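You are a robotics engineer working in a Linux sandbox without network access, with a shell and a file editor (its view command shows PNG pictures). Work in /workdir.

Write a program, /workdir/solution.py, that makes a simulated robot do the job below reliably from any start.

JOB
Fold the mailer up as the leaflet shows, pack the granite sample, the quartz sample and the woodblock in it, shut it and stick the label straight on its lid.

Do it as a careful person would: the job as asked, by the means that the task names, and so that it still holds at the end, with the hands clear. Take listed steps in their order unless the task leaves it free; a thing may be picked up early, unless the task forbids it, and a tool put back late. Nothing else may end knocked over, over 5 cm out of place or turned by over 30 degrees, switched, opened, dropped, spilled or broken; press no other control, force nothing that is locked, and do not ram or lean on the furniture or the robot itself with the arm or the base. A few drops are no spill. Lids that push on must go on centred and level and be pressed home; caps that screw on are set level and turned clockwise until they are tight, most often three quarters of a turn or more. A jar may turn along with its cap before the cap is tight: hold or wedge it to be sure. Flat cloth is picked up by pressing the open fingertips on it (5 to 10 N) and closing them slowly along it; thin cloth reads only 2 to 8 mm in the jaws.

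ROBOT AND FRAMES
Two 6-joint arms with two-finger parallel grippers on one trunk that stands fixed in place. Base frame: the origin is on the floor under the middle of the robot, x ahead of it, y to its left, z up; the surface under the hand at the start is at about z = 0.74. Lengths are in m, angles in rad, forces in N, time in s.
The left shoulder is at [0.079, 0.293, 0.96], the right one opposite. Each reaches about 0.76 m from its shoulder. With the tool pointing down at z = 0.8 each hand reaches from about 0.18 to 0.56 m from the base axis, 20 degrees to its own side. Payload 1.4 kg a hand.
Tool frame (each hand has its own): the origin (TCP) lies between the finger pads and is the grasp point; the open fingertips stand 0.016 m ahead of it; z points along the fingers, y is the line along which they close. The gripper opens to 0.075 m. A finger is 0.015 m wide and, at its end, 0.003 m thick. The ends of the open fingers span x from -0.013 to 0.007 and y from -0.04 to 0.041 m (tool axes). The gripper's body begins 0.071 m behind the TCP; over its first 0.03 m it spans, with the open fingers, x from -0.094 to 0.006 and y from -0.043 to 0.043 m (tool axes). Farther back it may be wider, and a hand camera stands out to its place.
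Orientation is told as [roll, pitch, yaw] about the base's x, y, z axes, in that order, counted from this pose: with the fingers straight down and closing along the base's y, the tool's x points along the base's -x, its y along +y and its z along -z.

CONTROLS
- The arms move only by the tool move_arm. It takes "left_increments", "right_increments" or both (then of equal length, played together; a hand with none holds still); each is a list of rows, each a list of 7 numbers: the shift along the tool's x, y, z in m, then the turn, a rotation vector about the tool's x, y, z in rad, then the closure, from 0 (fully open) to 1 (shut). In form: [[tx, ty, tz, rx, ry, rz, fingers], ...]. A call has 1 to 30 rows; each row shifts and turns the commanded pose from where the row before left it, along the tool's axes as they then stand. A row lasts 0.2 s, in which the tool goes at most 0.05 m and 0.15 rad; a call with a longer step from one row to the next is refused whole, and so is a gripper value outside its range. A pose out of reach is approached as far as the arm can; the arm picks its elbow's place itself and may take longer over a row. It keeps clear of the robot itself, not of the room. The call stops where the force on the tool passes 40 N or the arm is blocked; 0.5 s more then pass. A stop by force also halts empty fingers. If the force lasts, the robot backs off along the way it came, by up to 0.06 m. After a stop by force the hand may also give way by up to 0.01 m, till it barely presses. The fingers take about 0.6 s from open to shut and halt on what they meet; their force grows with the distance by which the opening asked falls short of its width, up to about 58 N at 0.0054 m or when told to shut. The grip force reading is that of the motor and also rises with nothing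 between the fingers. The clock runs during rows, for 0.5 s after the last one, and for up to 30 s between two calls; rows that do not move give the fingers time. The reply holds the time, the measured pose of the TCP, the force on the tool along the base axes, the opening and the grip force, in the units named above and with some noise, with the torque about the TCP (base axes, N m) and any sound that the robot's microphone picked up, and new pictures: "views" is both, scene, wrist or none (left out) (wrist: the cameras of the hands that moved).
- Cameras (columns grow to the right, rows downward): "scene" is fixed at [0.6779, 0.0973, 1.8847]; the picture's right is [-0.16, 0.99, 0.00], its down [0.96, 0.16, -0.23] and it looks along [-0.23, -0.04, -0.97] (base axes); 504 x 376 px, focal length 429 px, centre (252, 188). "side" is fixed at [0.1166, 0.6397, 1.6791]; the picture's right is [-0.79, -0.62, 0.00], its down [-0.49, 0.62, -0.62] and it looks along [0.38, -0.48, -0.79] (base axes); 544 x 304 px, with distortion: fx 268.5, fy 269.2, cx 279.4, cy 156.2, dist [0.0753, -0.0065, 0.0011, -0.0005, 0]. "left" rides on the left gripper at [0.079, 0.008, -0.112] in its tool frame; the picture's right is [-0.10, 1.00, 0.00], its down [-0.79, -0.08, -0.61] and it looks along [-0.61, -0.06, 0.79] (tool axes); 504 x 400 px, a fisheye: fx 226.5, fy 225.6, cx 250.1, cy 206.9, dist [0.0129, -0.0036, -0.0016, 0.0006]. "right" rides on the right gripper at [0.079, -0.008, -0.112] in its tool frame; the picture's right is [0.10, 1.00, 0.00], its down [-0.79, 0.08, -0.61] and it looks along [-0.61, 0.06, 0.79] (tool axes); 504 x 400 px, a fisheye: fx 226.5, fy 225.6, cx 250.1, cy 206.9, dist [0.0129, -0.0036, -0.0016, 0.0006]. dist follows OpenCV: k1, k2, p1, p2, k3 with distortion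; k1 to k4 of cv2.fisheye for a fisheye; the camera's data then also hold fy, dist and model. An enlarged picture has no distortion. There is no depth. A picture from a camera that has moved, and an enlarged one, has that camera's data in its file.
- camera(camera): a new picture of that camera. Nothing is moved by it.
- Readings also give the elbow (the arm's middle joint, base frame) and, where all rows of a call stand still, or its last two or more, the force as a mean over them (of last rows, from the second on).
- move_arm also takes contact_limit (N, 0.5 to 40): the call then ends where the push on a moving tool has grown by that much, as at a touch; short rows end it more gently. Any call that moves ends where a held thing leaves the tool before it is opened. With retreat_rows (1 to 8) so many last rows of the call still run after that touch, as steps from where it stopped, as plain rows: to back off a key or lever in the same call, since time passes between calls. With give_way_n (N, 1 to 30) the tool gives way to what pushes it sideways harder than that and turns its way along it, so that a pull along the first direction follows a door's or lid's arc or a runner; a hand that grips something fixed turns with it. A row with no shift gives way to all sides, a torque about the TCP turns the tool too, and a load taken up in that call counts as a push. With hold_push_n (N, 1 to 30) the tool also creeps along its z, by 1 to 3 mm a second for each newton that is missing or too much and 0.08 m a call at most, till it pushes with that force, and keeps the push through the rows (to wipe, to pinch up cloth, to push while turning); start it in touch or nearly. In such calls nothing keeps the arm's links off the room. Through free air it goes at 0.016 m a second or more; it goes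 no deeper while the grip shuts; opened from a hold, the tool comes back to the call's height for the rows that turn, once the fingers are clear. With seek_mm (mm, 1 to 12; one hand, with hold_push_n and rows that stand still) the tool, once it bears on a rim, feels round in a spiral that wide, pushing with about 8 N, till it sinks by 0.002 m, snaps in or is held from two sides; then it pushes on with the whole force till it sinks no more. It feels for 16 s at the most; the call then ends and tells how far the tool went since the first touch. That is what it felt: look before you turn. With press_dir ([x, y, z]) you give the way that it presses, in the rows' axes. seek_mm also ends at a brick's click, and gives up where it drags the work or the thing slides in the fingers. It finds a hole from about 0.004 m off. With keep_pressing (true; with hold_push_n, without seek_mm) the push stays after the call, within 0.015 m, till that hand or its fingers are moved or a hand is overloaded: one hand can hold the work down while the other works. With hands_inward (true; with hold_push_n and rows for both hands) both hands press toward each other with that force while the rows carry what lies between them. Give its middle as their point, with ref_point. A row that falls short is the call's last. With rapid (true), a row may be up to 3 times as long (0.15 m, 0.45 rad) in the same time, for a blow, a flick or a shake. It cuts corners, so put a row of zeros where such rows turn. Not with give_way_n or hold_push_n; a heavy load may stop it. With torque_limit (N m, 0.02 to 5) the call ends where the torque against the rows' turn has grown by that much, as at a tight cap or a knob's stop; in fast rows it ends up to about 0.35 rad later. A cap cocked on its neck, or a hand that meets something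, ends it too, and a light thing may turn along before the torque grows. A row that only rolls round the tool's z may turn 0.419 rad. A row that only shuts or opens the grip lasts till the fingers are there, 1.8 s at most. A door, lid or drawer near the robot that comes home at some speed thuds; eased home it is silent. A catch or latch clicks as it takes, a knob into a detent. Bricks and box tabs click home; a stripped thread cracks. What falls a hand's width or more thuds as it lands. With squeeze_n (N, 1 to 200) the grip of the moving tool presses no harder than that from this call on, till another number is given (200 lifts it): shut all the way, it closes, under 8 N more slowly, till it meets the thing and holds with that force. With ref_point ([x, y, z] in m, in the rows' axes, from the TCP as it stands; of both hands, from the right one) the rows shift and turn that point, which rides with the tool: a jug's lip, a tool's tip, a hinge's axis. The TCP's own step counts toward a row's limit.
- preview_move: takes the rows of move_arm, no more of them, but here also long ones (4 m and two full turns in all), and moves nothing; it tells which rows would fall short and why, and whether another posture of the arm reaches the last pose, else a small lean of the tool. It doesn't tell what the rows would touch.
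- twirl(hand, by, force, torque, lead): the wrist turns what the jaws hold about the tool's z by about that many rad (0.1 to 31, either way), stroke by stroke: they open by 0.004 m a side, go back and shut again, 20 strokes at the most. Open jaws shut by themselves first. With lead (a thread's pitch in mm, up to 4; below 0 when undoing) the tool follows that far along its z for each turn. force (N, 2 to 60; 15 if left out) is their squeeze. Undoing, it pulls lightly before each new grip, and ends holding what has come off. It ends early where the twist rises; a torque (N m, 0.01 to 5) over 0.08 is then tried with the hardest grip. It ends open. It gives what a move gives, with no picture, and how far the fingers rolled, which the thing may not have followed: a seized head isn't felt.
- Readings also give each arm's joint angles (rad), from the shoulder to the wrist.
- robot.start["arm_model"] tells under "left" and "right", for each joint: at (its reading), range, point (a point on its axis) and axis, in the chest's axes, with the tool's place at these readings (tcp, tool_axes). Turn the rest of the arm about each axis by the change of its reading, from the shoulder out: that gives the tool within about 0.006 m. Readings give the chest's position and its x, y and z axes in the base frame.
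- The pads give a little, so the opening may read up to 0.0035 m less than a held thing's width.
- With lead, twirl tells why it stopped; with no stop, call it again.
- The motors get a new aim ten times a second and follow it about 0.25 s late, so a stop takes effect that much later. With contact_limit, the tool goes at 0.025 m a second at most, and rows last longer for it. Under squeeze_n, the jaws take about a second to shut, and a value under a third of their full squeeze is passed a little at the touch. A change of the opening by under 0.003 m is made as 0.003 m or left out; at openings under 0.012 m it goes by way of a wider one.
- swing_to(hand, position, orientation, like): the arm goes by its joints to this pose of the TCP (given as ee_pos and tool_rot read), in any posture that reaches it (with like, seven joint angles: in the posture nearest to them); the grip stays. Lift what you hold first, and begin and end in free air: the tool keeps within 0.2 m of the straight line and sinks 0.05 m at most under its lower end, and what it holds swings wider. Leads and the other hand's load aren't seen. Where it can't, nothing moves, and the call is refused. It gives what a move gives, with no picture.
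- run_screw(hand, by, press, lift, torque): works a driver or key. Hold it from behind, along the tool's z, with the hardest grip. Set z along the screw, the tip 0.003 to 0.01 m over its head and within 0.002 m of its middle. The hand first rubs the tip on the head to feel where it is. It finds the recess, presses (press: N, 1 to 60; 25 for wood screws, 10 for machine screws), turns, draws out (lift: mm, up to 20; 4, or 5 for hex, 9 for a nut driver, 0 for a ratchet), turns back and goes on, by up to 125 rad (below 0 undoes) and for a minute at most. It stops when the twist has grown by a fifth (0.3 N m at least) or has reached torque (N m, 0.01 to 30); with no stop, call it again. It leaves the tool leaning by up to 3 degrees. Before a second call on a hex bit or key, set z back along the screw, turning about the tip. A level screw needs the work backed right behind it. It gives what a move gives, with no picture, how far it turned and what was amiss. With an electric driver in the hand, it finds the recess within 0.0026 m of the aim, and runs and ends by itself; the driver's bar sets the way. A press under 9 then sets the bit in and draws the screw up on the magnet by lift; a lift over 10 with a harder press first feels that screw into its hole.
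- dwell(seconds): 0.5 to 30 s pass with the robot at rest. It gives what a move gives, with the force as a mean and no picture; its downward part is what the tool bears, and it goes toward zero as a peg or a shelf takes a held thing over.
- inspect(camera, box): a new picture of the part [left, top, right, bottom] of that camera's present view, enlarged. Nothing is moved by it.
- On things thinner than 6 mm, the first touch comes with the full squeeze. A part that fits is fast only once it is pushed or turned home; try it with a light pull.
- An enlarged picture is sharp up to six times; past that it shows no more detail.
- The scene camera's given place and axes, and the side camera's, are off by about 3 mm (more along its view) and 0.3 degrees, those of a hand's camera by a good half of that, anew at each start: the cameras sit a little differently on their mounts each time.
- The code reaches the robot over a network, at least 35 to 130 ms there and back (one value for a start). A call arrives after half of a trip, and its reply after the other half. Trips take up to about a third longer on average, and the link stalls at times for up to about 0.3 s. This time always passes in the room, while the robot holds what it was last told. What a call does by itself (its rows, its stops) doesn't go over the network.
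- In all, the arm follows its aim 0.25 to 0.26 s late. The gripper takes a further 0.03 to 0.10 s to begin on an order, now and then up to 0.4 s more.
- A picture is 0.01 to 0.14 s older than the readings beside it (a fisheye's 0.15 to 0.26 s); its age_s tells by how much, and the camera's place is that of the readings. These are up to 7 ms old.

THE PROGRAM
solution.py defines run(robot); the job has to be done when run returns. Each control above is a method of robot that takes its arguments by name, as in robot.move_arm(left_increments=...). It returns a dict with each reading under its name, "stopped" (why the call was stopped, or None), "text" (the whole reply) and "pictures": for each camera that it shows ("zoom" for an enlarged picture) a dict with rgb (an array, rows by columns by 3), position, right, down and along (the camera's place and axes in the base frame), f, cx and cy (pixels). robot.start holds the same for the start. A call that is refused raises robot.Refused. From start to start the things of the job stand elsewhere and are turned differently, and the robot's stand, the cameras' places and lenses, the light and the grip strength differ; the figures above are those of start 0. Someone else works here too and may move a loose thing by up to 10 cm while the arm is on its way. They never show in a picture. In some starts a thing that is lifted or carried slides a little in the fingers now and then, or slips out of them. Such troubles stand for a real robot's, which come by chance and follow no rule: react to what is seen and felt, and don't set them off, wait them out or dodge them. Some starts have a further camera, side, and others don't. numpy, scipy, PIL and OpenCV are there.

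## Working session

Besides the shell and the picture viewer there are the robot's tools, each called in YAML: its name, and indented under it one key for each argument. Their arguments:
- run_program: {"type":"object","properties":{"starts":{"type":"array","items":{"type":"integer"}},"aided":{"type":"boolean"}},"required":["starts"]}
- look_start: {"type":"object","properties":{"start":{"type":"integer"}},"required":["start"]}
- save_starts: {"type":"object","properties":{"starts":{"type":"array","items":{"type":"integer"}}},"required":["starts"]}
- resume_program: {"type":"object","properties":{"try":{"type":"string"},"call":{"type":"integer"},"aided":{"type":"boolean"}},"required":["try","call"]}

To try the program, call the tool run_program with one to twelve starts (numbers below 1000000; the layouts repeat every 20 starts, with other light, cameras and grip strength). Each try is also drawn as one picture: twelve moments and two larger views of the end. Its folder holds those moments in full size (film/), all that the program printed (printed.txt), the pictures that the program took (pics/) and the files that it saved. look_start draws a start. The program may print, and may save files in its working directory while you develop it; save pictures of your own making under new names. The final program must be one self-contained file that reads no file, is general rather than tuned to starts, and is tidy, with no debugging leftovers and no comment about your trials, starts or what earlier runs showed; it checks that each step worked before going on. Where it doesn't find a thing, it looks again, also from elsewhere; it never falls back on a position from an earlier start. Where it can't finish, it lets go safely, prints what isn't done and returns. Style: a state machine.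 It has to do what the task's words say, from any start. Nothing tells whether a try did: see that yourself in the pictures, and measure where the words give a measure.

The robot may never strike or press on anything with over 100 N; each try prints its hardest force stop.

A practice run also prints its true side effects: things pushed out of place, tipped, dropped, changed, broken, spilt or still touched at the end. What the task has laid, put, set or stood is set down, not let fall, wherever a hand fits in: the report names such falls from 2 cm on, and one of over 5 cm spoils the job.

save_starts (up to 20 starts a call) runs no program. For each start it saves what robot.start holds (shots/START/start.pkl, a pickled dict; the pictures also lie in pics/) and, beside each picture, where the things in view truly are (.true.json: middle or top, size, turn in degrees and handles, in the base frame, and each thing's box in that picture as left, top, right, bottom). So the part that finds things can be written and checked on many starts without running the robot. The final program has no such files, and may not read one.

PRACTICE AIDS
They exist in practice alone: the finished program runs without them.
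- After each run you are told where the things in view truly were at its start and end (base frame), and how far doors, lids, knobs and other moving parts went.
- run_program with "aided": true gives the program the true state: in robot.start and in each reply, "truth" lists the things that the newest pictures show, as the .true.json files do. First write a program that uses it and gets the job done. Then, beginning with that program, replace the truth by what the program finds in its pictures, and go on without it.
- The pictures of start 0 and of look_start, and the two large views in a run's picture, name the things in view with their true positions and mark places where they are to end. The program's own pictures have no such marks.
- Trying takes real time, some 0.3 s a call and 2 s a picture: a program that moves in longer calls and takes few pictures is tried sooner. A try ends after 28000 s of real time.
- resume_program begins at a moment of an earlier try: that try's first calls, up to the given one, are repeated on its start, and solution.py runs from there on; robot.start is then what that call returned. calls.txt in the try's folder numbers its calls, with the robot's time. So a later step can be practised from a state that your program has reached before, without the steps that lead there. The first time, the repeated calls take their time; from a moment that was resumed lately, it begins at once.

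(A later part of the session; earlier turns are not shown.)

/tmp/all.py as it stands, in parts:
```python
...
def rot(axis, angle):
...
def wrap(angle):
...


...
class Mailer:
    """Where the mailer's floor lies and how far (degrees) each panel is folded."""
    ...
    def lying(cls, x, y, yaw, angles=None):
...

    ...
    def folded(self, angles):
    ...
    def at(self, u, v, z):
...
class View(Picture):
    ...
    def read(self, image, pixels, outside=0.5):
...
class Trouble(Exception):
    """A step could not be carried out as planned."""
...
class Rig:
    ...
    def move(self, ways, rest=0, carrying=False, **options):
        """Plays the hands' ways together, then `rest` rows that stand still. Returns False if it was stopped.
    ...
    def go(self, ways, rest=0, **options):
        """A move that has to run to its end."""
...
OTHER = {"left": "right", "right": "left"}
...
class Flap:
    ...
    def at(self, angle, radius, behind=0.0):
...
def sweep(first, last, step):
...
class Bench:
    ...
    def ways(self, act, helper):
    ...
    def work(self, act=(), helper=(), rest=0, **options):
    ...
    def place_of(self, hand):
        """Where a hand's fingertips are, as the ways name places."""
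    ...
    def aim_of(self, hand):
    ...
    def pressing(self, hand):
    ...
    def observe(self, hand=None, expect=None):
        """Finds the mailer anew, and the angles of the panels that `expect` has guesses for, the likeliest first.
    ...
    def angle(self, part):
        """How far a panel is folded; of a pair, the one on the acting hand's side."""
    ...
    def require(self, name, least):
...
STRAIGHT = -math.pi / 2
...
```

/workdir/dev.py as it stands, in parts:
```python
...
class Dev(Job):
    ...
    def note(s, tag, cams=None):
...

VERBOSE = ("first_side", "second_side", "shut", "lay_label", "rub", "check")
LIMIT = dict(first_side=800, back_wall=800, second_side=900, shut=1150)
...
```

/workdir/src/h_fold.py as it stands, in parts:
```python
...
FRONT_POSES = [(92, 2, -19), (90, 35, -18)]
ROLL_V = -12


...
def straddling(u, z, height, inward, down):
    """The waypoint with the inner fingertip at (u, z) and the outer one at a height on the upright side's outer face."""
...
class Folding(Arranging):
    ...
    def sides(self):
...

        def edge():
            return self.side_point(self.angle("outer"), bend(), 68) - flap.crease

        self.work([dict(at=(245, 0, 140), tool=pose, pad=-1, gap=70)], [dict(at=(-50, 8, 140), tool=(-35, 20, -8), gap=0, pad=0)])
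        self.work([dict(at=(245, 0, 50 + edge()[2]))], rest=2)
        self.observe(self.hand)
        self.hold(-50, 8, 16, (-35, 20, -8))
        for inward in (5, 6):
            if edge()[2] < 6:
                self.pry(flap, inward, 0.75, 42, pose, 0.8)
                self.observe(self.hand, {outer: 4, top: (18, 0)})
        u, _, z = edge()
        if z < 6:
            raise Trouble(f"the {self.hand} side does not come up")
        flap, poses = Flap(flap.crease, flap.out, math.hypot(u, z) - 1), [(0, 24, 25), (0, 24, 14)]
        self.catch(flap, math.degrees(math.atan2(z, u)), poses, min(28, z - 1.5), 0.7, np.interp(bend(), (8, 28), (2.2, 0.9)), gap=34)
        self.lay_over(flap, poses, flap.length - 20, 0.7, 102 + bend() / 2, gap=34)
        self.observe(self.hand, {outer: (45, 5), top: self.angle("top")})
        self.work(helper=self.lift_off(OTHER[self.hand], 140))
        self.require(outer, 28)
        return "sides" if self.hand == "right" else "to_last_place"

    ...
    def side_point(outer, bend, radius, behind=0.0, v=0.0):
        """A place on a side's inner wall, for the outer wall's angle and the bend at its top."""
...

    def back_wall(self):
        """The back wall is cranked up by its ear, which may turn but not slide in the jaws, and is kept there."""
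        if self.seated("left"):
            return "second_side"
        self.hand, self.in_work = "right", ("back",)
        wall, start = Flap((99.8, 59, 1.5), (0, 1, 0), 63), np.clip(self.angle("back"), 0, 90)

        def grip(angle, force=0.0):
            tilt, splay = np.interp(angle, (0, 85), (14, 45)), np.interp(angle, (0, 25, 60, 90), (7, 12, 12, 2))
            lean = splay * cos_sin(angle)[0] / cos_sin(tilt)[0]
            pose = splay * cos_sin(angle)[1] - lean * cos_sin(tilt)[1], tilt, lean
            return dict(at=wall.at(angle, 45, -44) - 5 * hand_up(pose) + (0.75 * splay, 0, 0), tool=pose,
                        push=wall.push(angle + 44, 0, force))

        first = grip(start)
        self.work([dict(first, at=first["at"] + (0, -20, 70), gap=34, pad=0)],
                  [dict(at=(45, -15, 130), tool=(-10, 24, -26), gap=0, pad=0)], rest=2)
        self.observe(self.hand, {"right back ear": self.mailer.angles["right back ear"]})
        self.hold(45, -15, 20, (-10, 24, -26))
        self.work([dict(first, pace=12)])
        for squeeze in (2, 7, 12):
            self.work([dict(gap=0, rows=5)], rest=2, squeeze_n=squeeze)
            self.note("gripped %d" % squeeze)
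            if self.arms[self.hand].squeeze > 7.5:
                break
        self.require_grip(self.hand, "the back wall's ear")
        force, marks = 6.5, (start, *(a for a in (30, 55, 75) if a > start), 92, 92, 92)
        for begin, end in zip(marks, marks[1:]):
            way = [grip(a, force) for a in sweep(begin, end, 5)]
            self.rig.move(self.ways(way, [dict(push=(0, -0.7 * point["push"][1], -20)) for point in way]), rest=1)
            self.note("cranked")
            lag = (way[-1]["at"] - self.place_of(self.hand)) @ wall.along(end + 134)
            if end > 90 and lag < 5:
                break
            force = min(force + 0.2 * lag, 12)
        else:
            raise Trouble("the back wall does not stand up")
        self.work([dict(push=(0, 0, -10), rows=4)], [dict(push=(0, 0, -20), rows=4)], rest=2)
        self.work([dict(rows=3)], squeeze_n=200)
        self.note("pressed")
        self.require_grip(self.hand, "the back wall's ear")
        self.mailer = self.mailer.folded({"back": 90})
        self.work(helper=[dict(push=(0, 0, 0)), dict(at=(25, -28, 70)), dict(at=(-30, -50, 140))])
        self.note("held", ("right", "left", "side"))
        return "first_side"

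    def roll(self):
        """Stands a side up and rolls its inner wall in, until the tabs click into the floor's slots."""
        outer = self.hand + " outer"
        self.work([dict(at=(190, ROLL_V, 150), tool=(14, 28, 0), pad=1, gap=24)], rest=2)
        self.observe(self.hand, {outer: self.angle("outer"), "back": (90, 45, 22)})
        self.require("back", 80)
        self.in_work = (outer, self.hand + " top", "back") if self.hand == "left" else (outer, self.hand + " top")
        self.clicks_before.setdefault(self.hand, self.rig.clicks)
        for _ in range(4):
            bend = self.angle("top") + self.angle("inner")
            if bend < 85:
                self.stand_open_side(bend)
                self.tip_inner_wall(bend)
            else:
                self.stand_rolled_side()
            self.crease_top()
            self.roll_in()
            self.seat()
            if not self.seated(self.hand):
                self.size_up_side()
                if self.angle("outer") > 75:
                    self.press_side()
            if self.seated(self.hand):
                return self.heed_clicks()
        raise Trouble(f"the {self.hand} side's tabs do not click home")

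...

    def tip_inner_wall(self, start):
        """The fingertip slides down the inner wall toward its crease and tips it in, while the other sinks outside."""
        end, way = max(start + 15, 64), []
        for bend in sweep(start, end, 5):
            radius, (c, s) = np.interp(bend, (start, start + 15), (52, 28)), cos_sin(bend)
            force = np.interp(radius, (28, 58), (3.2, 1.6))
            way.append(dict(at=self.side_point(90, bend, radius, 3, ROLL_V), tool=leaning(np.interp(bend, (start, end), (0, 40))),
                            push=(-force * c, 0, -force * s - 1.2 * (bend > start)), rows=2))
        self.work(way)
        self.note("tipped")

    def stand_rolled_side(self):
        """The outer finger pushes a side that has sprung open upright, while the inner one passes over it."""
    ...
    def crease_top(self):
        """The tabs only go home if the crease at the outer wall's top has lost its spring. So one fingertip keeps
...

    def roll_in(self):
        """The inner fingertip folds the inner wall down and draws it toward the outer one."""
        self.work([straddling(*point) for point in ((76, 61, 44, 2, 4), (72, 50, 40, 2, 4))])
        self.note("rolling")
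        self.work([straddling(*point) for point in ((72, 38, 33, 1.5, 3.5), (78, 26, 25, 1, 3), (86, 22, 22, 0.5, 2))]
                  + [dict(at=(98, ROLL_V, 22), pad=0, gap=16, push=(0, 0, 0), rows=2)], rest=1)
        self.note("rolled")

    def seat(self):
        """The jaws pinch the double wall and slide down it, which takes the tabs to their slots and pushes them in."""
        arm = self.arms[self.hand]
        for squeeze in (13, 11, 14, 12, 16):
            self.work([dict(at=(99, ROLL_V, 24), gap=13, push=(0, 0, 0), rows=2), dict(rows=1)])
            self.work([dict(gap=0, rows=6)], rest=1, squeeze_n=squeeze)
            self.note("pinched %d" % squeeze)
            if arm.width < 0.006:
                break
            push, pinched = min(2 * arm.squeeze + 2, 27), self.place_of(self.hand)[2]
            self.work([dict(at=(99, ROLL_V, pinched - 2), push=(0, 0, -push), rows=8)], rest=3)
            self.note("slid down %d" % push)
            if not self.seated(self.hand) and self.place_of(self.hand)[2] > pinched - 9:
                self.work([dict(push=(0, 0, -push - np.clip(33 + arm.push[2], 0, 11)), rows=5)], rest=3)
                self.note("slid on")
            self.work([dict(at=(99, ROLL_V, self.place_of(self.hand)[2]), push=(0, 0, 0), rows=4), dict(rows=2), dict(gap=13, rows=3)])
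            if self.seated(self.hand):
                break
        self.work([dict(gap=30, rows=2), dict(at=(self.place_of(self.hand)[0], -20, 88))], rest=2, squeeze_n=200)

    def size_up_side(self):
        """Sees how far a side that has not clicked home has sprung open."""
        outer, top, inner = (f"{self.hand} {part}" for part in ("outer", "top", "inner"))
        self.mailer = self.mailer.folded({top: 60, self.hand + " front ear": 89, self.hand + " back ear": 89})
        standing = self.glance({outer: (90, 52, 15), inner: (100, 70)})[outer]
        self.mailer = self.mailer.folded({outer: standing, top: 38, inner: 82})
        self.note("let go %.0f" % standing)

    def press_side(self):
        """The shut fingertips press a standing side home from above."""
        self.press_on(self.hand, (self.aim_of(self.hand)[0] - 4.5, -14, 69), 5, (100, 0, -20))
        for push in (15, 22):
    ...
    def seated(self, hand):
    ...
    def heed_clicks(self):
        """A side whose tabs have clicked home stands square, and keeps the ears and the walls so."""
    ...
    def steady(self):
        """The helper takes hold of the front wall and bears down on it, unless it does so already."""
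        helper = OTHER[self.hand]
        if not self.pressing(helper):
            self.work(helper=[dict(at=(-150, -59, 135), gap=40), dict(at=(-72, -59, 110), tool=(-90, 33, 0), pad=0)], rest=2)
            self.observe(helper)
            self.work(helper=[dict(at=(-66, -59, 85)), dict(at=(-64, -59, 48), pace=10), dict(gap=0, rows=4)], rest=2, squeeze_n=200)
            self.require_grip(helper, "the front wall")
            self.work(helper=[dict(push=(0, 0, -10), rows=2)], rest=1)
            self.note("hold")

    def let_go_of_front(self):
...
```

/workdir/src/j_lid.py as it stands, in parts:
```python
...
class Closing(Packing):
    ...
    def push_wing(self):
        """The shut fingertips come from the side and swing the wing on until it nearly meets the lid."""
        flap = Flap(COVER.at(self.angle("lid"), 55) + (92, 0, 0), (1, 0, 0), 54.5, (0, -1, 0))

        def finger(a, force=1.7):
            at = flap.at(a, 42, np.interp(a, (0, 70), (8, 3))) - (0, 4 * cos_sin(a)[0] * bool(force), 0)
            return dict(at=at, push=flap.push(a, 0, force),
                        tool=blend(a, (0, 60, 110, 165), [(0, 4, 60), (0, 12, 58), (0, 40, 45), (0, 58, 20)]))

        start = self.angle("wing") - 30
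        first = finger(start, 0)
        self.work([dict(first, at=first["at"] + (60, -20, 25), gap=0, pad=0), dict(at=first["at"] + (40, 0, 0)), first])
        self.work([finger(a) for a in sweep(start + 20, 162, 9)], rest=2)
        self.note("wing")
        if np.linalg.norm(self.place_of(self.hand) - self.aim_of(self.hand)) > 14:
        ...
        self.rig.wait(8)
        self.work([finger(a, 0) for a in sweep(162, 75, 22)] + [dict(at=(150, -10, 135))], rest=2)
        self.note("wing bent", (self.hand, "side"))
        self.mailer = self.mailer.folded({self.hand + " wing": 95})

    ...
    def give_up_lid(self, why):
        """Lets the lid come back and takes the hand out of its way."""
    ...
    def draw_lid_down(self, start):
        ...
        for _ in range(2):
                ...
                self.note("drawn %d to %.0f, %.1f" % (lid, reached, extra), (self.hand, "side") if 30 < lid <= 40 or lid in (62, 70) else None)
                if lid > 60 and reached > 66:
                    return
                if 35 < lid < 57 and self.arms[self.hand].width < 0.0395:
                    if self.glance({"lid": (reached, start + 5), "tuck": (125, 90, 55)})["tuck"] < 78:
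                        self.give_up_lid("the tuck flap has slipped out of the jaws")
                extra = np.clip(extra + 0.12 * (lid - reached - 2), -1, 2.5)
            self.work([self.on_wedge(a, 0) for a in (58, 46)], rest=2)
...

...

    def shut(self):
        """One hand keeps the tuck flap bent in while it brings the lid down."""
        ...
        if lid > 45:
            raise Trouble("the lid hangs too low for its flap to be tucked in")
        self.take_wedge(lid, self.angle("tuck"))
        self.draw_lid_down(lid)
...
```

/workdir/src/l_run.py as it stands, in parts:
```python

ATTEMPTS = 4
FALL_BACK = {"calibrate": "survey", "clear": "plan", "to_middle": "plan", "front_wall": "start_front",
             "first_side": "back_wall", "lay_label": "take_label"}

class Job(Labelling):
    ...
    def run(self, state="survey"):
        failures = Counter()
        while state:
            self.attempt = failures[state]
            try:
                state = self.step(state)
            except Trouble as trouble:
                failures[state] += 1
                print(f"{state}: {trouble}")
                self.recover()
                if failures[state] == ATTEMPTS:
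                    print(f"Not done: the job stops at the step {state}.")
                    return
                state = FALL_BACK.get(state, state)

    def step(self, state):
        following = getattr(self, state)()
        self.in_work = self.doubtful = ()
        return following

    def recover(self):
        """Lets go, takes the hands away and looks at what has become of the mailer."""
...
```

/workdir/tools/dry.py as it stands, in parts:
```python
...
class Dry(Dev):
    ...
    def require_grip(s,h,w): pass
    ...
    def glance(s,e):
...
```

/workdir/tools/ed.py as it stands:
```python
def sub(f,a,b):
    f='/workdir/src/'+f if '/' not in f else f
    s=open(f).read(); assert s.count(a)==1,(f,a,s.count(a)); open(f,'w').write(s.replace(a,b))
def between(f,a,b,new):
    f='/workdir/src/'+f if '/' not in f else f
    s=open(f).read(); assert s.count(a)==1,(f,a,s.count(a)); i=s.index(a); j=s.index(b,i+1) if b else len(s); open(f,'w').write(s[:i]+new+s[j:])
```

```bash
cd /workdir && cat > /tmp/e20.py <<'E'
exec(open('/workdir/tools/ed.py').read())
f='h_fold.py'
sub(f,'''[dict(at=(45, -15, 130), tool=(-10, 24, -26), gap=0, pad=0)], rest=2)''','''[dict(at=(45, -15, 150), tool=(-10, 24, -26), gap=0, pad=0)], rest=2)''')
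between(f,'''        for squeeze in (2, 7, 12):''','''        force, marks = 6.5''','''        self.grip_lightly()
        self.require_grip(self.hand, "the back wall's ear")
''')
sub(f,'''    def back_wall(self):
''','''    def grip_lightly(self):
        """How hard the jaws meet thin card differs from grip to grip; they take it anew until they hold it with about 10 N."""
        arm = self.arms[self.hand]
        for again in range(6):
            if again:
                self.work([dict(gap=24, rows=3)], rest=1)
            for squeeze in (2, 7, 12):
                self.work([dict(gap=0, rows=5)], rest=2, squeeze_n=squeeze)
                self.note("gripped %d" % squeeze)
                if arm.squeeze > 7.5:
                    break
            if arm.squeeze < 16:
                return

    def slacken_back_wall(self, by):
        """The hand that holds the back wall lets it lean out a little more, so that the left side can pass."""
        aim, crease = self.arms["right"].aim, self.mailer.at(0, 59, 1.5)
        turn = rot(self.mailer.R[:, 0], -math.radians(by))
        self.rig.go({"right": [dict(at=crease + turn @ (aim["at"] - crease), tool=turn @ aim["tool"], rows=2)]})

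    def back_wall(self):
''')
sub(f,'''        self.mailer = self.mailer.folded({"back": 90})
''','''        self.slacken_back_wall(1.5)
        self.mailer = self.mailer.folded({"back": 90})
''')
between(f,'''    def roll(self):''','''    def tip_inner_wall''','''    def look_at_side(self, expect):
        self.work([dict(at=(*self.aim_of(self.hand)[:2], max(self.aim_of(self.hand)[2], 150))),
                   dict(at=(190, ROLL_V, 150), tool=(14, 28, 0), pad=1, gap=24)], rest=2)
        self.observe(self.hand, expect)

    def roll(self):
        """Stands a side up and rolls its inner wall in, until the tabs click into the floor's slots."""
        outer, top, inner = (f"{self.hand} {part}" for part in ("outer", "top", "inner"))
        self.look_at_side({outer: self.angle("outer"), "back": (90, 45, 22)})
        self.require("back", 80)
        self.in_work = (outer, top, inner, "back") if self.hand == "left" else (outer, top, inner)
        self.clicks_before.setdefault(self.hand, self.rig.clicks)
        for _ in range(5):
            rolled = self.stand_side() and self.roll_in()
            if rolled and not self.seated(self.hand):
                self.size_up_side()
                if self.angle("outer") > 75:
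                    self.press_side()
            if self.seated(self.hand):
                return self.heed_clicks()
            if not rolled:
                if self.hand == "left":
                    self.slacken_back_wall(2)
                self.mailer = self.mailer.folded({inner: 0})
                self.look_at_side({outer: (48, 85), top: (30, 50), inner: (0, 70)})
        raise Trouble(f"the {self.hand} side's tabs do not click home")

    def stand_side(self):
        """Brings a side upright, with its inner wall tipped in and its top crease bent. Returns whether it came."""
        bend = self.angle("top") + self.angle("inner")
        if bend >= 85:
            self.stand_rolled_side()
        elif self.stand_open_side(bend):
            self.tip_inner_wall(bend)
        else:
            return False
        self.crease_top()
        return True

    def stand_open_side(self, bend):
        """The back of the inner finger pushes a side upright by its inner wall; it backs out if that catches on something."""
        first = self.angle("outer")
        beside = dict(at=(self.side_point(first, bend, 71)[0] + 24, ROLL_V, self.side_point(first, bend, 46)[2]), gap=24, push=(0, 0, 0))
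        way = [dict(at=self.side_point(a, bend, 52, 5, ROLL_V), push=(-1, 0, 0), gap=np.interp(a, (55, 85), (24, 70)))
               for a in sweep(first, 90, 8)]
        self.work([dict(at=(*beside["at"][:2], 150)), beside, *way], rest=1)
        self.note("stood")
        stood = self.place_of(self.hand)[0] - self.aim_of(self.hand)[0] < 20
        if not stood:
            self.work([*way[::-1], beside])
        return stood

''')
between(f,'''    def roll_in(self):''','''    def size_up_side''','''    def roll_in(self):
        """The inner fingertip folds the inner wall down and draws it to the outer one from low down, near the tabs that
        drag on the floor. Returns whether the jaws have then found the double wall between them."""
        self.work([straddling(*point) for point in ((76, 61, 44, 2, 4), (72, 50, 40, 2, 4))])
        self.note("rolling")
        self.work([straddling(*point) for point in ((72, 38, 33, 1.5, 3.5), (73, 26, 25, 1, 2), (75, 16, 16, 0.5, 2), (82, 14, 14, 0.5, 1))])
        self.note("low")
        self.mailer = self.mailer.folded({f"{self.hand} {part}": a for part, a in (("outer", 88), ("top", 60), ("inner", 100))})
        self.strain([dict(at=(98, ROLL_V, 14), pad=0, gap=7, push=(0, 0, 0), rows=4)])
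        self.note("rolled")
        found = all(self.seated(self.hand) or self.seat(squeeze) for squeeze in (13, 11, 14, 12, 16))
        self.work([dict(gap=30, rows=2), dict(at=(self.place_of(self.hand)[0], -20, 88))], rest=2, squeeze_n=200)
        return found

    def strain(self, way):
        """Plays a way that the force may stop; the helper then takes up its own push again."""
        helper = OTHER[self.hand]
        aim = self.arms[helper].aim
        if not self.rig.move(self.ways(way, ()), rest=3):
            self.rig.go({helper: [dict(aim, rows=3)]})

    def seat(self, squeeze):
        """The jaws pinch the double wall and slide down it, which takes the tabs to their slots and pushes them in."""
        arm = self.arms[self.hand]
        self.work([dict(gap=13, push=(0, 0, 0), rows=2), dict(at=(99, ROLL_V, 24), rows=2), dict(rows=1)])
        self.work([dict(gap=0, rows=6)], rest=1, squeeze_n=squeeze)
        self.note("pinched %d" % squeeze)
        if arm.width < 0.006:
            return False
        push, pinched = min(2 * arm.squeeze + 2, 27), self.place_of(self.hand)[2]
        self.strain([dict(at=(99, ROLL_V, pinched - 2), push=(0, 0, -push), rows=8)])
        self.note("slid down %d" % push)
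        if not self.seated(self.hand) and self.pressing(self.hand) and self.place_of(self.hand)[2] > pinched - 9:
            self.strain([dict(push=(0, 0, -push - np.clip(33 + arm.push[2], 0, 11)), rows=5)])
            self.note("slid on")
        self.work([dict(at=(99, ROLL_V, self.place_of(self.hand)[2]), push=(0, 0, 0), rows=4), dict(rows=2), dict(gap=13, rows=3)])
        return True

''')
f='j_lid.py'
sub(f,'''        start = self.angle("wing") - 30
''','''        start, last = self.angle("wing") - 30, {"left": 160, "right": 157}[self.hand]
''')
sub(f,'sweep(start + 20, 162, 9)','sweep(start + 20, last, 9)')
sub(f,'sweep(162, 75, 22)','sweep(last, 75, 22)')
sub(f,'''self.hand + " wing": 95}''','''self.hand + " wing": 93}''')
sub(f,'''                if lid > 60 and reached > 66:
                    return
                if 35 < lid < 57 and self.arms[self.hand].width < 0.0395:
                    if self.glance({"lid": (reached, start + 5), "tuck": (125, 90, 55)})["tuck"] < 78:
                        self.give_up_lid("the tuck flap has slipped out of the jaws")
''','''                if lid > 60 and reached > 66:
                    return
                if lid < 57 and (reached > lid + 8.5 or lid > 35 and self.arms[self.hand].width < 0.0395
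                                 and self.glance({"lid": (reached, start + 5), "tuck": (125, 90, 55)})["tuck"] < 78):
                    self.give_up_lid("the tuck flap has slipped out of the jaws")
''')
between(f,'''    def shut(self):''','''        self.take_wedge''','''    def draw_back(self):
        """All the work so far has pushed the mailer away, to where the arm is too stretched for the lid. The helper
        draws it back by the front wall."""
        x, y, _ = self.mailer.p
        if x > 0.4 or wrap(self.mailer.yaw - STRAIGHT) > 0.05:
            self.work(helper=[dict(push=(0, 0, 0), rows=2)])
            self.mailer = Mailer.lying(min(x, 0.39), y, STRAIGHT - 0.02, self.mailer.angles)
            self.work(helper=[dict(FRONT_GRIP, push=(0, -2.5 * (x > 0.395), 0), pace=3, rows=6)], rest=3)
            self.note("drawn back")
            self.mailer.p[:2] += (self.arms["left"].tip - self.arms["left"].aim["at"])[:2]
            self.work(helper=[dict(FRONT_GRIP, push=(0, 0, 0), rows=2)])

    def shut(self):
        """One hand keeps the tuck flap bent in while it brings the lid down."""
        self.hand, self.in_work = "right", ("lid", "tuck")
        self.work([dict(at=(130, -10, 235), tool=(70, 45, 0))], rest=2)
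        if self.pressing("left"):
            self.draw_back()
            self.work(helper=self.let_go_of_front(), rest=1)
        self.observe(self.hand, {"lid": (self.angle("lid"), 15, 30, 55), "tuck": 60})
        lid = self.angle("lid")
        if lid > 49:
            raise Trouble("the lid hangs too low for its flap to be tucked in")
''')
f='h_fold.py'
sub(f,'''ROLL_V = -12
''','''FRONT_GRIP = dict(at=(-64, -59, 48), tool=(-90, 33, 0))
ROLL_V = -12
''')
sub(f,'''dict(at=(-72, -59, 110), tool=(-90, 33, 0), pad=0)]''','''dict(FRONT_GRIP, at=(-72, -59, 110), pad=0)]''')
sub(f,'''dict(at=(-64, -59, 48), pace=10)''','''dict(FRONT_GRIP, pace=10)''')
E
python3 /tmp/e20.py && sed -n 1,80p tools/dry.py
```

```text
"""dry.py LAYOUTS [stop=STATE] [touch=1] [times=1] : runs states without physics, reports tight spots"""
import sys,os,pickle,functools,warnings,inspect as _i
warnings.simplefilter('ignore')
os.makedirs('/tmp/dry',exist_ok=True);os.chdir('/tmp/dry')
exec(compile(open('/workdir/solution.py').read(),'solution.py','exec'));exec(open('/workdir/tools/body.py').read())
@functools.lru_cache(None)
def cloud(w): return hand_cloud(w*0.001)
def gaps(st):
    C={};B={};out={}
    for h,(p,R,w) in st.items():
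        C[h]=cloud(int(round(w*200))*5)@R.T+p;q=solve_arm(h,p,R);out['m'+h[0]]=margin(h,p,R)*1000/17.45
        B[h]=arm_balls(h,q)
        if getattr(JOB,'feeder',None): out['feed'+h[0]]=min(b.distance(C[h]).min() for b in JOB.feeder[:1 if hasattr(JOB,'spin') else 2])*1000
        out['cam'+h[0]]=(C[h][-12:,2].min()-0.74)*1000
        allp=np.r_[np.c_[C[h],np.zeros(len(C[h]))],B[h][8:]]
        out['body'+h[0]]=min(TRUNK.distance(skin_at(p,R,w)).min(),(TRUNK.distance(B[h][8:,:3])-B[h][8:,3]).min())*1000
    d=cKDTree(C['left']).query(C['right'],distance_upper_bound=0.06)[0].min()
    for a,b in (('left','right'),('right','left')):
        d=min(d,(cKDTree(C[a]).query(B[b][:,:3])[0]-B[b][:,3]).min())
    d=min(d,(np.linalg.norm(B['left'][:,None,:3]-B['right'][None,:,:3],axis=2)-B['left'][:,None,3]-B['right'][None,:,3]).min())
    out['hh']=d*1000
    return out
_g=np.stack(np.meshgrid(np.arange(-240,240,3.),np.arange(-122,295,3.)),-1).reshape(-1,2);_n=panel_at(_g)
GRID={n:np.r_[_g[_n==i],RIM_PLACE[RIM_PANEL==i]] for i,n in enumerate(NAMES)}
def hand_depth(pts,p,R,w):
    """rough signed distance (mm) of points to the hand"""
    x,y,z=((pts-p)@R).T;h=TIP-z;ay=np.abs(y)
    x0,t=np.interp(h,FINGER[:,0],FINGER[:,1]),np.interp(h,FINGER[:,0],FINGER[:,2])
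    fin=np.max([-h,h-0.08,(x0-x)*0.72,x-0.007,w/2-ay,ay-w/2-t],0)
    body=np.max([0.071-h+0.009,h-0.105,-0.096-x,x-0.007,ay-0.043],0)
    cyl=np.max([0.1-h,h-0.21,np.hypot(x+0.044,y)-0.031],0)
    cam=np.max([np.abs(x-0.088)-0.016,ay-0.019,np.abs(h-0.138)-0.016],0)
    rod=np.max([np.abs(x-0.035)-0.05,ay-0.006,np.abs(h-0.138)-0.006],0)
    return np.min([fin,body,cyl,cam,rod],0)*1000
def touching(m,h,p,R,w,lim=3):
    out={}
    q=solve_arm(h,p,R);B=arm_balls(h,q)[8:] if q is not None else np.zeros((0,4))
    for n,(Rn,pn) in m.frames().items():
        pts=pn+GRID[n]@Rn[:,:2].T*MM;d=hand_depth(pts,p,R,w).min()-1.5
        if len(B) and pts[:,2].max()>0.85: d=min(d,(np.linalg.norm(pts[:,None]-B[:,:3],axis=2)-B[:,3]).min()*1000)
        if d<lim and (pts[:,2].max()>0.75 or d<-3): out[h[0]+':'+abbr(n)]=d
    return out
class Fake:
    class Refused(Exception): pass
    def __init__(s):
        s.start=pickle.load(open('/workdir/shots/2/start.pkl','rb'));s.start['dry']=1
    def dwell(s,**k): return dict(JOB.arms['left'].reading|{k:v for k,v in JOB.arms['right'].reading.items() if k.startswith('right')},text='',t=JOB.tap.t+k.get('seconds',0))
    camera=inspect=dwell
def dry_move(s,ways,rest=0,**opt):
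    aims={h:s.arms[h].steps(w) for h,w in ways.items()};n=max(map(len,aims.values()))+rest
    plans={h:s.arms[h].commands(a+a[-1:]*(n-len(a))) for h,a in aims.items()};worst={}
    def keep(d,i):
        for k,v in d.items():
            if v<worst.get(k,(999,))[0]: worst[k]=(v,i)
    for i in range(n):
        for h in ways:
            a=s.arms[h];a.commanded,a.drag,a.aim=plans[h][i]
        if i%STRIDE and i<n-1: continue
        keep({k:v for k,v in gaps({h:(*a.commanded,a.aim['gap']) for h,a in s.arms.items()}).items() if k[:3]!='cam'},i)
        keep({k+('' if k[:3]=='cam' else "'"):v for k,v in gaps({h:(*a.tcp(a.aim),a.aim['gap']) for h,a in s.arms.items()}).items()},i)
        for h in ways:
            if JOB.mailer and TOUCH: keep(touching(JOB.mailer,h,*s.arms[h].tcp(s.arms[h].aim),s.arms[h].aim['gap']),i)
    for h,a in s.arms.items():
        p,R=a.tcp(a.aim);q=solve_arm(h,p,R);P,A,_,_=chain(h,q);q=q+FLEX*(np.cross(A,p-P)@a.aim['push']);p,R=chain(h,q)[2:]
        a.reading={**a.reading,h+'_joint angles':np.insert(q,2,0),h+'_width':0.04 if abs(a.aim['gap']-0.03)<1e-6 else a.aim['gap'],h+'_ee_pos':p,h+'_wrist_force':-a.aim['push'],h+'_tool_rot':Rotation.from_matrix(R@DOWN).as_euler('xyz')}
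    JOB.tap.t+=0.2*n+0.7;s.clicks+=1
    lim=LIM
    bad=' '.join('%s=%.0f@%d'%(k,v,i) for k,(v,i) in worst.items() if (TOUCH if ':' in k else v<lim[k[0]]))
    fr=[f for f in _i.stack() if f.filename=='solution.py' and f.function not in ('go','work','move','run')]
    if bad: print('  ','<'.join('%s:%d'%(f.function,f.lineno) for f in fr[:2]),JOB.hand[0],'n=%d'%n,bad)
    return True
Rig.move=dry_move;STRIDE=2;TOUCH=False;LIM={'m':1,'c':10,'b':4,'h':8,'f':8}
def truth(i):
    return {e['name']:e for f in glob.glob(f'/workdir/shots/{i}/pics/*.true.json') for e in json.load(open(f))['things']}
import glob,json
from PIL import Image
def loadv(f):
    d=json.load(open(f[:-4]+'.json'));d['rgb']=np.array(Image.open(f).convert('RGB'));return View(d)
class Dry(Dev):
    def look_over(s,around=None,half=0): s.park(*SIDE);return [s.view,s.view]
```

```bash
cd /workdir && cat > /tmp/e21.py <<'E'
exec(open('/workdir/tools/ed.py').read())
f='h_fold.py'
sub(f,'''        for _ in range(5):
            rolled =''','''        for again in range(5):
            rolled =''')
sub(f,'''                if self.hand == "left":
                    self.slacken_back_wall(2)
                self.mailer = self.mailer.folded({inner: 0})
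''','''                if self.hand == "left" and not again:
                    self.slacken_back_wall(2.5)
''')
E
python3 /tmp/e21.py && python3 tools/build.py && (timeout 280 python3 /tmp/rl.py > /tmp/o1.txt 2>&1 & timeout 280 python3 /tmp/sh.py > /tmp/o2.txt 2>&1; wait; cut -c1-200 /tmp/o1.txt; echo; cut -c1-200 /tmp/o2.txt)
```

```text
-- 0.395 0.05 -90
   back_wall:1766 r n=6 hh'=17@4
   back_wall:1774 r n=6 hh'=17@0
   back_wall:1775 r n=3 hh'=17@0
   slacken_back_wall:1739<back_wall:1778 r n=2 hh'=16@1
   back_wall:1780 r n=11 hh'=13@4
-- 0.395 0.09 -90
   back_wall:1766 r n=6 hh'=17@4
   back_wall:1774 r n=6 hh'=17@0
   back_wall:1775 r n=3 hh'=17@0
   slacken_back_wall:1739<back_wall:1778 r n=2 hh'=16@1
   back_wall:1780 r n=11 hh'=13@4
-- 0.4 0.07 -86
   back_wall:1766 r n=6 hh'=17@4
   back_wall:1774 r n=6 hh'=17@0
   back_wall:1775 r n=3 hh'=17@0
   slacken_back_wall:1739<back_wall:1778 r n=2 hh'=16@1
   back_wall:1780 r n=11 hh'=13@4
-- 0.39 0.07 -94
   back_wall:1766 r n=6 hh'=17@4
   back_wall:1774 r n=6 hh'=17@0
   back_wall:1775 r n=3 hh'=17@0
   slacken_back_wall:1739<back_wall:1778 r n=2 hh'=16@1
   back_wall:1780 r n=11 hh'=13@4

-- 0.395 0.06 -90
   steady:1944 r n=11 l:fron=-2@8
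   steady:1946 r n=3 l:fron=-2@0
   shut:2254 r n=12 l:fron=-2@0
   bend_tuck_in:2176<take_wedge:2188 r n=20 r:tuck=-0@17
   take_wedge:2188<shut:2259 r n=4 r:tuck=-0@1
   take_wedge:2190<shut:2259 r n=8 r:tuck=-3@3 r:lid=-3@5
   draw_lid_down:2198<shut:2260 r n=4 r:lid=-3@2 r:tuck=-4@1
   draw_lid_down:2198<shut:2260 r n=4 r:lid=-3@2 r:tuck=-3@0
   draw_lid_down:2198<shut:2260 r n=4 r:lid=-3@2 r:tuck=-3@0
   draw_lid_down:2198<shut:2260 r n=4 r:lid=-3@2 r:tuck=-3@0
   draw_lid_down:2198<shut:2260 r n=4 r:lid=-3@2 r:tuck=-3@0
   draw_lid_down:2198<shut:2260 r n=4 r:lid=-3@2 r:tuck=-3@0
   draw_lid_down:2198<shut:2260 r n=4 r:lid=-3@2 r:tuck=-3@0
   press_lid_home:2214<shut:2261 r n=13 r:lid=-4@11 r:tuck=-3@0 r:fron=3@1
   press_lid_home:2219<shut:2261 r n=8 r:lid=-7@3
   press_lid_home:2223<shut:2261 r n=14 r:lid=-7@0
-- 0.415 0.1 -86
-- 0.385 -0.02 -93
-- 0.42 0.03 -84
-- 0.38 0.1 -96
```

```bash
cd /workdir && for s in 146 150 152 155 158; do echo "--- $s"; grep -n -B7 -A3 "TROUBLE" runs/065_start$s/log.txt | grep -v "^--" | cut -c1-210 | sed -e 's/| pose err.*//' | head -36; done 2>&1 | head -150
```

```text
--- 146
27-  look #99 right n=414  pose err [-0.7  2.3  0.4] -0.3 tilt 0
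28-  stroke (0.445 -0.004 -8) -> (0.367 0.025 -42) miss [ 22.1 -20.7] 7.6
29-  look #101 right n=402  pose err [-0.8  0.8 -0.1] -0.1 tilt 0
30-slid r [-96 -87   4] d[-1 43  3] F[-4 -3 -8] w0.0/43 l [-19 181   4] d[-47 -20  -1] F[  6   5 -14] w0.0/42
31-  look #109 right n=436  pose err [-3.7  1.9  1.5] 0.7 tilt 0
32-  stroke (0.389 0.004 -34) -> (0.363 0.071 -70) miss [ 7.6 -9.5] 10.7
33-   TEXT #110 left hand out of reach, approached as far as the arm can: row 4 (row 4: the arm would meet the other arm; short by 0.003 m and 0.0 rad)
34:TROUBLE a move was stopped on its way
35-failed #111 t184 r [ 53 -45  96] d[0 0 0] F[0 2 0] w0.0/43 |  
36-  look #119 None n=579  pose err [-0.5  1.1  0.9] 0.6 tilt 0
37-== plan #119 t194
212-gripped 5 #458 t937 r [ 36  34 148] d[-4 -3  6] F[ 0  0 -5] w41.6/7 | back=91 lid=10 tuck=116 lfe=90 lt=81 lw=94 rbe=90 rt=85 ri=94 rw=98 
213-   TEXT #460 stopped in row 5 (right hand): the held thing left the tool; the commanded pose is now the measured one
214-drawn 14 to 24, 0.0 #463 t942 r [ 36  20 143] d[ -6 -22   6] F[ 1  4 -5] w37.2/1 | lid=40 tuck=71 lt=81 lw=94 rfe=90 rbe=90 ro=90 rt=85 ri=94 rw=98 
215-drawn 24 to 36, -1.0 #466 t944 r [ 36   7 135] d[ -2 -19  -7] F[ 2  0 -2] w37.2/1 | fron=90 lid=55 tuck=71 lt=81 lw=94 rfe=90 ro=90 rt=85 ri=94 rw=98 
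216-drawn 34 to 47, -1.0 #468 t946 r [ 36  -4 125] d[  0 -16 -12] F[ 2  0 -2] w37.2/1 | fron=90 lid=65 tuck=71 lt=81 rfe=90 rbe=90 ro=90 rt=85 ri=94 rw=98 
217-drawn 44 to 57, -1.0 #471 t947 r [ 36 -14 113] d[  4 -15 -15] F[ 2  1 -2] w37.2/1 | fron=90 lid=72 tuck=71 lt=81 rfe=90 rbe=90 ro=90 rt=85 ri=94 rw=97 
218-drawn 54 to 67, -1.0 #474 t949 r [ 36 -21  99] d[ 10 -10 -17] F[ 0  1 -1] w37.2/0 | fron=90 lid=76 tuck=73 lt=81 rfe=90 rbe=90 ro=90 rt=85 ri=94 rw=97 
219:TROUBLE the tuck flap has slipped out of the jaws
220-failed #477 t955 r [ 36  -1 240] d[ 1 -1 -4] F[-1  2  2] w71.9/0 | lid=45 tuck=68 lfe=90 lbe=90 lo=90 lt=81 li=98 lw=94 rt=85 rw=97 
221-  look #484 None n=223 tuck -1/68 lt 90/81 li 90/98 pose err [2.9 0.8 1.6] -0.1 tilt 0
222-== shut #484 t965
223-  look #486 right n=303 lid 47/45 tuck 67/68 rt 90/85 ri 90/94 pose err [-0.5  1.3  1.6] 0.3 tilt 0
224:TROUBLE the lid hangs too low for its flap to be tucked in
225-failed #487 t971 r [133 -12 235] d[-1  0  0] F[0 1 0] w74.8/0 | fron=90 back=91 lid=45 tuck=68 lw=94 rbe=90 ro=90 rt=85 ri=94 rw=97 
226-  look #493 None n=228 lt 90/81 li 90/98 pose err [1.8 1.4 1.4] 0.1 tilt 0
227-== shut #493 t980
228-  look #496 right n=271 lid 48/45 tuck 67/68 lt 90/81 li 90/98 rt 90/85 pose err [-0.5  1.3  1.4] 0.4 tilt 0
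229:TROUBLE the lid hangs too low for its flap to be tucked in
230-failed #497 t989 r [132 -11 235] d[ 2 -1 -1] F[0 0 0] w74.8/0 | lid=45 tuck=68 lfe=90 lbe=90 lo=90 lt=81 li=98 lw=94 rt=85 rw=97 
231-  look #503 None n=232 tuck 88/68 lt 90/81 li 90/98 pose err [2.4 1.2 1.3] 0.2 tilt 0
232-== shut #503 t998
233-  look #505 right n=267 lid 47/45 tuck 67/68 rt 90/85 ri 90/94 pose err [-1.   1.3  1.3] 0.4 tilt 0
234:TROUBLE the lid hangs too low for its flap to be tucked in
235-failed #506 t1005 r [133 -11 235] d[-2 -1  0] F[0 1 0] w74.8/0 | fron=90 back=91 lid=45 tuck=68 lw=94 rbe=90 ro=90 rt=85 ri=94 rw=97 
236-  look #512 None n=232 tuck 88/68 lt 90/81 li 90/98 pose err [2.4 1.2 1.2] 0.2 tilt 0
--- 150
53-folded #149 t262 r [ 80 -16  30] d[ 0 -7  2] F[ -2   6 -10] w26.4/2 l [37 30  5] d[-1  0  3] F[  1  -1 -18] w0.0/40
54-  look #151 right n=343 fron 87/86 rfe -9/-9 pose err [-2.5  1.5  2.9] -0.5 tilt 0
55-== ears #153 t269
56-  look #155 right n=402 fron 88/86 lfe 0/-9 pose err [-3.7  4.1  2.3] -0.4 tilt 0
57-hold l [-60  25   6] d[-1 -2  0] F[ -1   0 -19] w0.0/41
58-ear folded #158 t286 r [ 63 -39  19] d[ -2 -10   3] F[-1  1 -2] w0.0/40 l [-60  25   6] d[-4  3  1] F[  0   0 -19] w0.0/41
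59-  look #162 right n=352 fron 89/86 lfe 0/-9 rfe 30/5 pose err [-2.6  3.5  2.6] -0.7 tilt 0
60:TROUBLE the right front ear panel is folded by 30 degrees only
61-failed #163 t292 r [127 -48  95] d[-3  2  1] F[0 0 0] w0.0/40 l [-58  19   5] d[-3  4  1] F[  0   0 -19] w0.0/41 | fron=86 lfe=-9 lbe=1 rfe=5 
62-  look #169 None n=571 fron 89/86 lfe 0/-9 pose err [-0.4  0.2  2.3] -0.4 tilt 0
63-== ears #169 t304
--- 152
65-  look #148 right n=418 ro 42/? rt 26/28 pose err [-2.2  4.1  0.6] 0.3 tilt 0
66-== sides #150 t313
67-  look #153 left n=245  pose err [-1.4  1.  -1. ] 0.2 tilt 0
68-hold r [-50   8   4] d[3 1 4] F[  0  -1 -20] w0.0/38
69-pried #156 t328 l [197   0  85] d[-26   5 -13] F[-1  1  0] w70.5/0 r [-50   8   4] d[ 3 -1  4] F[  0   0 -19] w0.0/39
70-  look #158 left n=246 lo 1/0 lt 11/14 pose err [-2.3  1.9 -1.7] 0.3 tilt 0
71-   TEXT #159 stopped in row 20 (left hand): the force on the tool passed its limit at 40 N (the readings are from after the stop); the commanded pose is now the measured one
72:TROUBLE a move was stopped on its way
73-failed #161 t336 l [217  -2  11] d[0 0 0] F[ 0  0 -1] w70.5/0 | fron=80 lfe=82 lo=0 lt=14 li=-2 rfe=82 rbe=86 ro=41 rt=28 
74-  look #169 None n=452  pose err [ 0.3  2.  -2.3] 0.3 tilt 0
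75-== sides #169 t346
--- 155
139-slid on #298 t575 r [ 99 -12  27] d[-14  -3  -7] F[  0   0 -31] w20.2/16 l [-67 -61  49] d[-3  3 -2] F[  2  -1 -12] w2.5/57 | fron=90 lfe=90 lo=90 lt=81 li=98 rfe=90 rbe=90 ro=89 rt=89 ri=76 
140-pinched 11 #302 t581 r [ 99 -12  24] d[-11   0   2] F[0 0 0] w19.3/11 l [-67 -61  49] d[-3  3 -2] F[  2  -1 -12] w2.5/57 | fron=90 lfe=90 lo=90 lt=81 li=98 rfe=90 rbe=90 ro=89 rt=86 ri=80 
141-slid down 24 #304 t584 r [ 99 -12  24] d[-13  -2   0] F[  1  -1 -21] w19.2/11 l [-67 -61  49] d[-2  3 -2] F[  2  -1 -11] w2.5/57 | fron=89 lfe=90 lo=90 lt=81 li=98 rfe=90 rbe=90 ro=89 rt=85 ri=81 
142-slid on #306 t586 r [ 99 -12  24] d[-14  -4 -11] F[  2  -2 -27] w20.5/14 l [-67 -61  49] d[-2  2 -2] F[  2  -1 -12] w2.5/56 | fron=89 lfe=90 lo=90 lt=81 li=98 rfe=90 rbe=90 ro=89 rt=85 ri=82 
143-pinched 14 #310 t593 r [ 99 -12  24] d[-7 -2 -3] F[1 0 3] w15.1/10 l [-67 -61  49] d[-1  1 -2] F[  1   0 -11] w2.5/57 | fron=90 lfe=90 lo=90 lt=81 li=98 rfe=90 rbe=90 ro=89 rt=73 ri=99 
144-slid down 21 #312 t596 r [ 99 -12  19] d[-9 -4 -4] F[  1   0 -20] w15.0/11 l [-67 -61  49] d[-1  2 -2] F[  1  -1 -11] w2.5/57 | fron=89 lfe=90 lo=90 lt=81 li=98 rfe=90 rbe=90 ro=89 rt=73 ri=100 
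145-   TEXT #313 stopped in row 4 (right hand): the force on the tool passed its limit at 40 N (the readings are from after the stop); the commanded pose is now the measured one
146:TROUBLE a move was stopped on its way
147-failed #315 t599 r [ 91 -14   6] d[ 0 -1 -1] F[ 0  0 -3] w11.0/9 | fron=89 lfe=90 lo=90 lt=81 li=98 rfe=90 rbe=90 ro=90 rt=69 ri=109 
148-  look #323 None n=421 lt 90/81 li 90/98 pose err [ 0.1  6.4 -0. ] -0.2 tilt 0
149-== second_side #323 t612
164-  stock #360 [('0.441,0.360', '2,2,0'), ('0.512,-0.275', '4,-0,-1'), ('0.670,0.324', '3,0,1')] 2,1,0 pose err [-0.8  5.9 -0.2] -0.6 tilt 0
165-gripped #363 t708 l [302  12  11] d[-2 -4 -4] F[0 0 0] w39.4/53
166-  look #366 left n=159 lt 90/81 li 90/98 pose err [-1.1  3.5  0.2] -0.6 tilt 0
167-set down #368 t717 l [51  4  9] d[ 0 -2  4] F[ 0  1 -6] w39.4/54
168-stowed #369 t721 l [190 -40 130] d[2 0 0] F[ 0 -1  0] w46.7/0
169-== pack #370 t722
170-  stock #374 [('0.511,-0.276', '3,-1,-2'), ('0.671,0.325', '4,1,0')] 2,1,0 pose err [-1.1  3.5  0.2] -0.6 tilt 0
171:TROUBLE the sample no longer lies where it was
172-failed #377 t735 r [331 113  45] d[ 1 -2 -3] F[ 0  0 -1] w75.0/0 | fron=90 back=89 rbe=90 ro=90 rt=87 ri=92 
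173-  look #383 None n=369 lt 90/81 li 90/98 pose err [0.1 7.5 0.1] -0.4 tilt 0
174-== pack #383 t743
175-  stock #387 [('0.492,-0.339', '2,-0,-2'), ('0.671,0.325', '4,1,1')] 2,1,0 pose err [0.1 7.5 0.1] -0.4 tilt 0
176-gripped #390 t758 r [396  92  11] d[ 0 -2 -3] F[0 0 0] w39.1/52
177-   TEXT #391 stopped in row 4 (right hand): the held thing left the tool; the commanded pose is now the measured one
178:TROUBLE a move was stopped on its way
179-failed #393 t761 r [396  96  85] d[0 0 0] F[0 0 0] w30.0/0 | lfe=90 lt=81 rbe=90 ro=90 rt=87 ri=92 
180-  look #401 None n=376 lt 90/81 li 90/98 pose err [0.  7.5 0. ] -0.4 tilt 0
181-== pack #401 t770
--- 158
143-  look #323 right n=146 rt 90/82 ri 90/98 pose err [-1.7  3.2  0.5] -0.5 tilt 0
144-set down #325 t638 r [54  0 10] d[-2  4 13] F[-1  0 -8] w38.9/52
145-stowed #326 t641 r [190 -40 130] d[-1 -1  3] F[2 0 0] w46.8/0
146-== pack #327 t642
147-  stock #331 [('0.591,0.444', '-1,3,-1'), ('0.388,0.501', '-2,3,-5')] 1,1,1 pose err [-1.7  3.2  0.5] -0.5 tilt 0
148-gripped #334 t660 l [398 199  10] d[ 0 -3 -4] F[0 0 0] w39.6/59
149-   TEXT #336 stopped in row 19 (left hand): the held thing left the tool; the commanded pose is now the measured one
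150:TROUBLE a move was stopped on its way
151-failed #338 t667 l [110  -9 103] d[0 0 0] F[0 0 0] w29.5/0 | fron=90 back=90 lid=-1 lfe=90 lbe=90 lo=90 lt=80 li=99 
152-  look #346 None n=150 lt 90/80 li 90/99 pose err [-5.9  2.3  0.2] -0.9 tilt 0
153-== pack #346 t677
160-  stock #365 [('0.384,0.192', '-0,-1,2')] 0,1,0 pose err [-0.5  1.2  1.3] -0.4 tilt 0
161-  drag 0.384,0.192 -> 0.368,0.250
162-slid l [208 -27  19] d[-3  0  2] F[ 2 -1 -4] w0.0/45
163-== pack #371 t734
164-  stock #375 [('0.368,0.248', '-2,2,-1')] 0,1,1 pose err [-0.5  1.2  1.3] -0.4 tilt 0
165-gripped #378 t751 l [208 -25   8] d[-1 -3 -1] F[ 0  0 -1] w39.2/56
166-   TEXT #379 stopped in row 5 (left hand): the held thing left the tool; the commanded pose is now the measured one
167:TROUBLE a move was stopped on its way
168-failed #381 t754 l [205 -22  88] d[0 0 0] F[0 0 0] w29.9/0 | fron=90 back=90 lid=-1 lfe=90 lbe=90 lo=90 lt=80 li=99 
169-  look #389 None n=132 lt 90/80 li 90/99 pose err [-6.2  2.3  1.2] -1.0 tilt 0
170-== pack #389 t763
```

```bash
cd /workdir && cat > /tmp/e22.py <<'E'
exec(open('/workdir/tools/ed.py').read())
f='h_fold.py'
sub(f,'''        for inward in (5, 6):
            if edge()[2] < 6:
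''','''        for inward, enough in ((5, 22 if self.attempt > 1 else 6), (6, 6)):
            if edge()[2] < enough:
''')
sub(f,'''min(28, z - 1.5), 0.7''','''min(28, z - 2.5 - 2 * self.attempt), 0.7''')
f='l_run.py'
sub(f,'''ATTEMPTS = 4
''','''ATTEMPTS = 4
MOST_STEPS = 80
''')
between(f,'''        failures = Counter()''','''    def step(''','''        failures = Counter()
        for _ in range(MOST_STEPS):
            self.attempt = failures.pop(state, 0)
            try:
                state = self.step(state)
            except Trouble as trouble:
                print(f"{state}: {trouble}")
                self.recover()
                failures[state] = self.attempt + 1
                if failures[state] == ATTEMPTS:
                    break
                state = FALL_BACK.get(state, state)
            if state is None:
                return
        self.recover()
        print(f"Not done: the job stops at the step {state}.")

''')
sub(f,'''                self.recover()
                failures[state] = self.attempt + 1
                if failures[state] == ATTEMPTS:
                    break
                state''','''                failures[state] = self.attempt + 1
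                if failures[state] == ATTEMPTS:
                    break
                self.recover()
                state''')
sub('./dev.py','''VERBOSE = ("first_side", "second_side", "shut", "lay_label", "rub", "check")''','''VERBOSE = ("first_side", "second_side", "shut", "check")''')
E
python3 /tmp/e22.py && python3 tools/build.py && cat src/l_run.py | head -36 && (timeout 250 python3 tools/dry.py 3,10 stop=shut > /tmp/o1.txt 2>&1 & timeout 250 python3 tools/dry.py 6,14 stop=shut > /tmp/o2.txt 2>&1; wait; cut -c1-160 /tmp/o1.txt /tmp/o2.txt | head -50); python3 -m pyflakes solution.py 2>/dev/null | head
```

```text
ATTEMPTS = 4
MOST_STEPS = 80
FALL_BACK = {"calibrate": "survey", "clear": "plan", "to_middle": "plan", "front_wall": "start_front",
             "first_side": "back_wall", "lay_label": "take_label"}


class Job(Labelling):
    """The state machine. Each state is a method that returns the next one's name, or raises Trouble."""

    def run(self, state="survey"):
        failures = Counter()
        for _ in range(MOST_STEPS):
            self.attempt = failures.pop(state, 0)
            try:
                state = self.step(state)
            except Trouble as trouble:
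                print(f"{state}: {trouble}")
                failures[state] = self.attempt + 1
                if failures[state] == ATTEMPTS:
                    break
                self.recover()
                state = FALL_BACK.get(state, state)
            if state is None:
                return
        self.recover()
        print(f"Not done: the job stops at the step {state}.")

    def step(self, state):
        following = getattr(self, state)()
        self.in_work = self.doubtful = ()
        return following

    def recover(self):
        """Lets go, takes the hands away and looks at what has become of the mailer."""
```

```bash
cd /workdir && sed -n 80,130p tools/dry.py; cat /tmp/o1.txt /tmp/o2.txt; python3 tools/dry.py 3 stop=shut 2>&1 | tail
```

```text
    def look_over(s,around=None,half=0): s.park(*SIDE);return [s.view,s.view]
    def take_stock(s):
        s.park(*SIDE)
        if not hasattr(s,'ground'):
            t=truth(s.i);P=lambda e:np.r_[e['centre'][:2],math.radians(e['yaw']+90)]
            s.blocks=[P(e) for n,e in t.items() if n.endswith('sample') or n=='woodblock'];s.label=P(t['label']);s.feeder=feeder_boxes(s.label)
            s.taken=bulky(table_map(s.view,strangeness(s.view,s.mailer,s.feeder),LOW,HIGH,CELL));s.taken[:round(0.55/CELL)]=False;s.taken[:25]=True
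            s.ground=Ground(s.taken,[b.corners for b in s.feeder])
    def sight_block(s,h,b): return b
    def require_grip(s,h,w): pass
    def look_in_tray(s): pass
    def glance(s,e):
        s.glances=getattr(s,'glances',0)+1
        return {k:(52 if 'outer' in k and s.glances%2 else v[0]) for k,v in e.items()}
    def seat(s):
        s.mute=True;c=s.rig.clicks;s.seats=getattr(s,'seats',0)+1;s.seated=lambda h:False
        super().seat();del s.seated;s.rig.clicks=c+1
        if s.seats%2: s.clicks_before[s.hand]=1e9
        else: s.clicks_before[s.hand]=0
    def drag(s,b,g): super().drag(b,g);s.blocks=[g if x is b else x for x in s.blocks]
    def pick(s,h,b): r=super().pick(h,b);s.blocks=s.others(b);return r
def setup(i):
    global JOB
    JOB=Dry(Fake());JOB.i=JOB.layout=i;JOB.park(*SIDE)
    f=sorted(glob.glob('/workdir/runs/0[14]7_start%d/pics/*_scene.png'%i))[1:] or glob.glob('/workdir/shots/%d/pics/*scene.png'%i)
    JOB.view=loadv(f[0]);m=truth(i)['mailer'];JOB.mailer=Mailer.lying(*m['centre'][:2],math.radians(m['yaw']));JOB.edge=near_edge(JOB.view);return JOB
if __name__=='__main__':
    a=sys.argv[1:];opt=dict(x.split('=') for x in a if '=' in x);TOUCH='touch' in opt
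    for i in [int(x) for x in a if x.isdigit()]:
        job=setup(i);state='plan';print('--',i);ts=[]
        try:
            while state and state!=opt.get('stop') and len(ts)<40:
                t=job.tap.t;name=state;state=getattr(job,state)();ts.append('%s %.0f'%(name,job.tap.t-t))
        except Trouble as e: print('TROUBLE',state,e)
        print(', '.join(ts) if 'times' in opt else '',int(job.tap.t))
-- 3
 552
```

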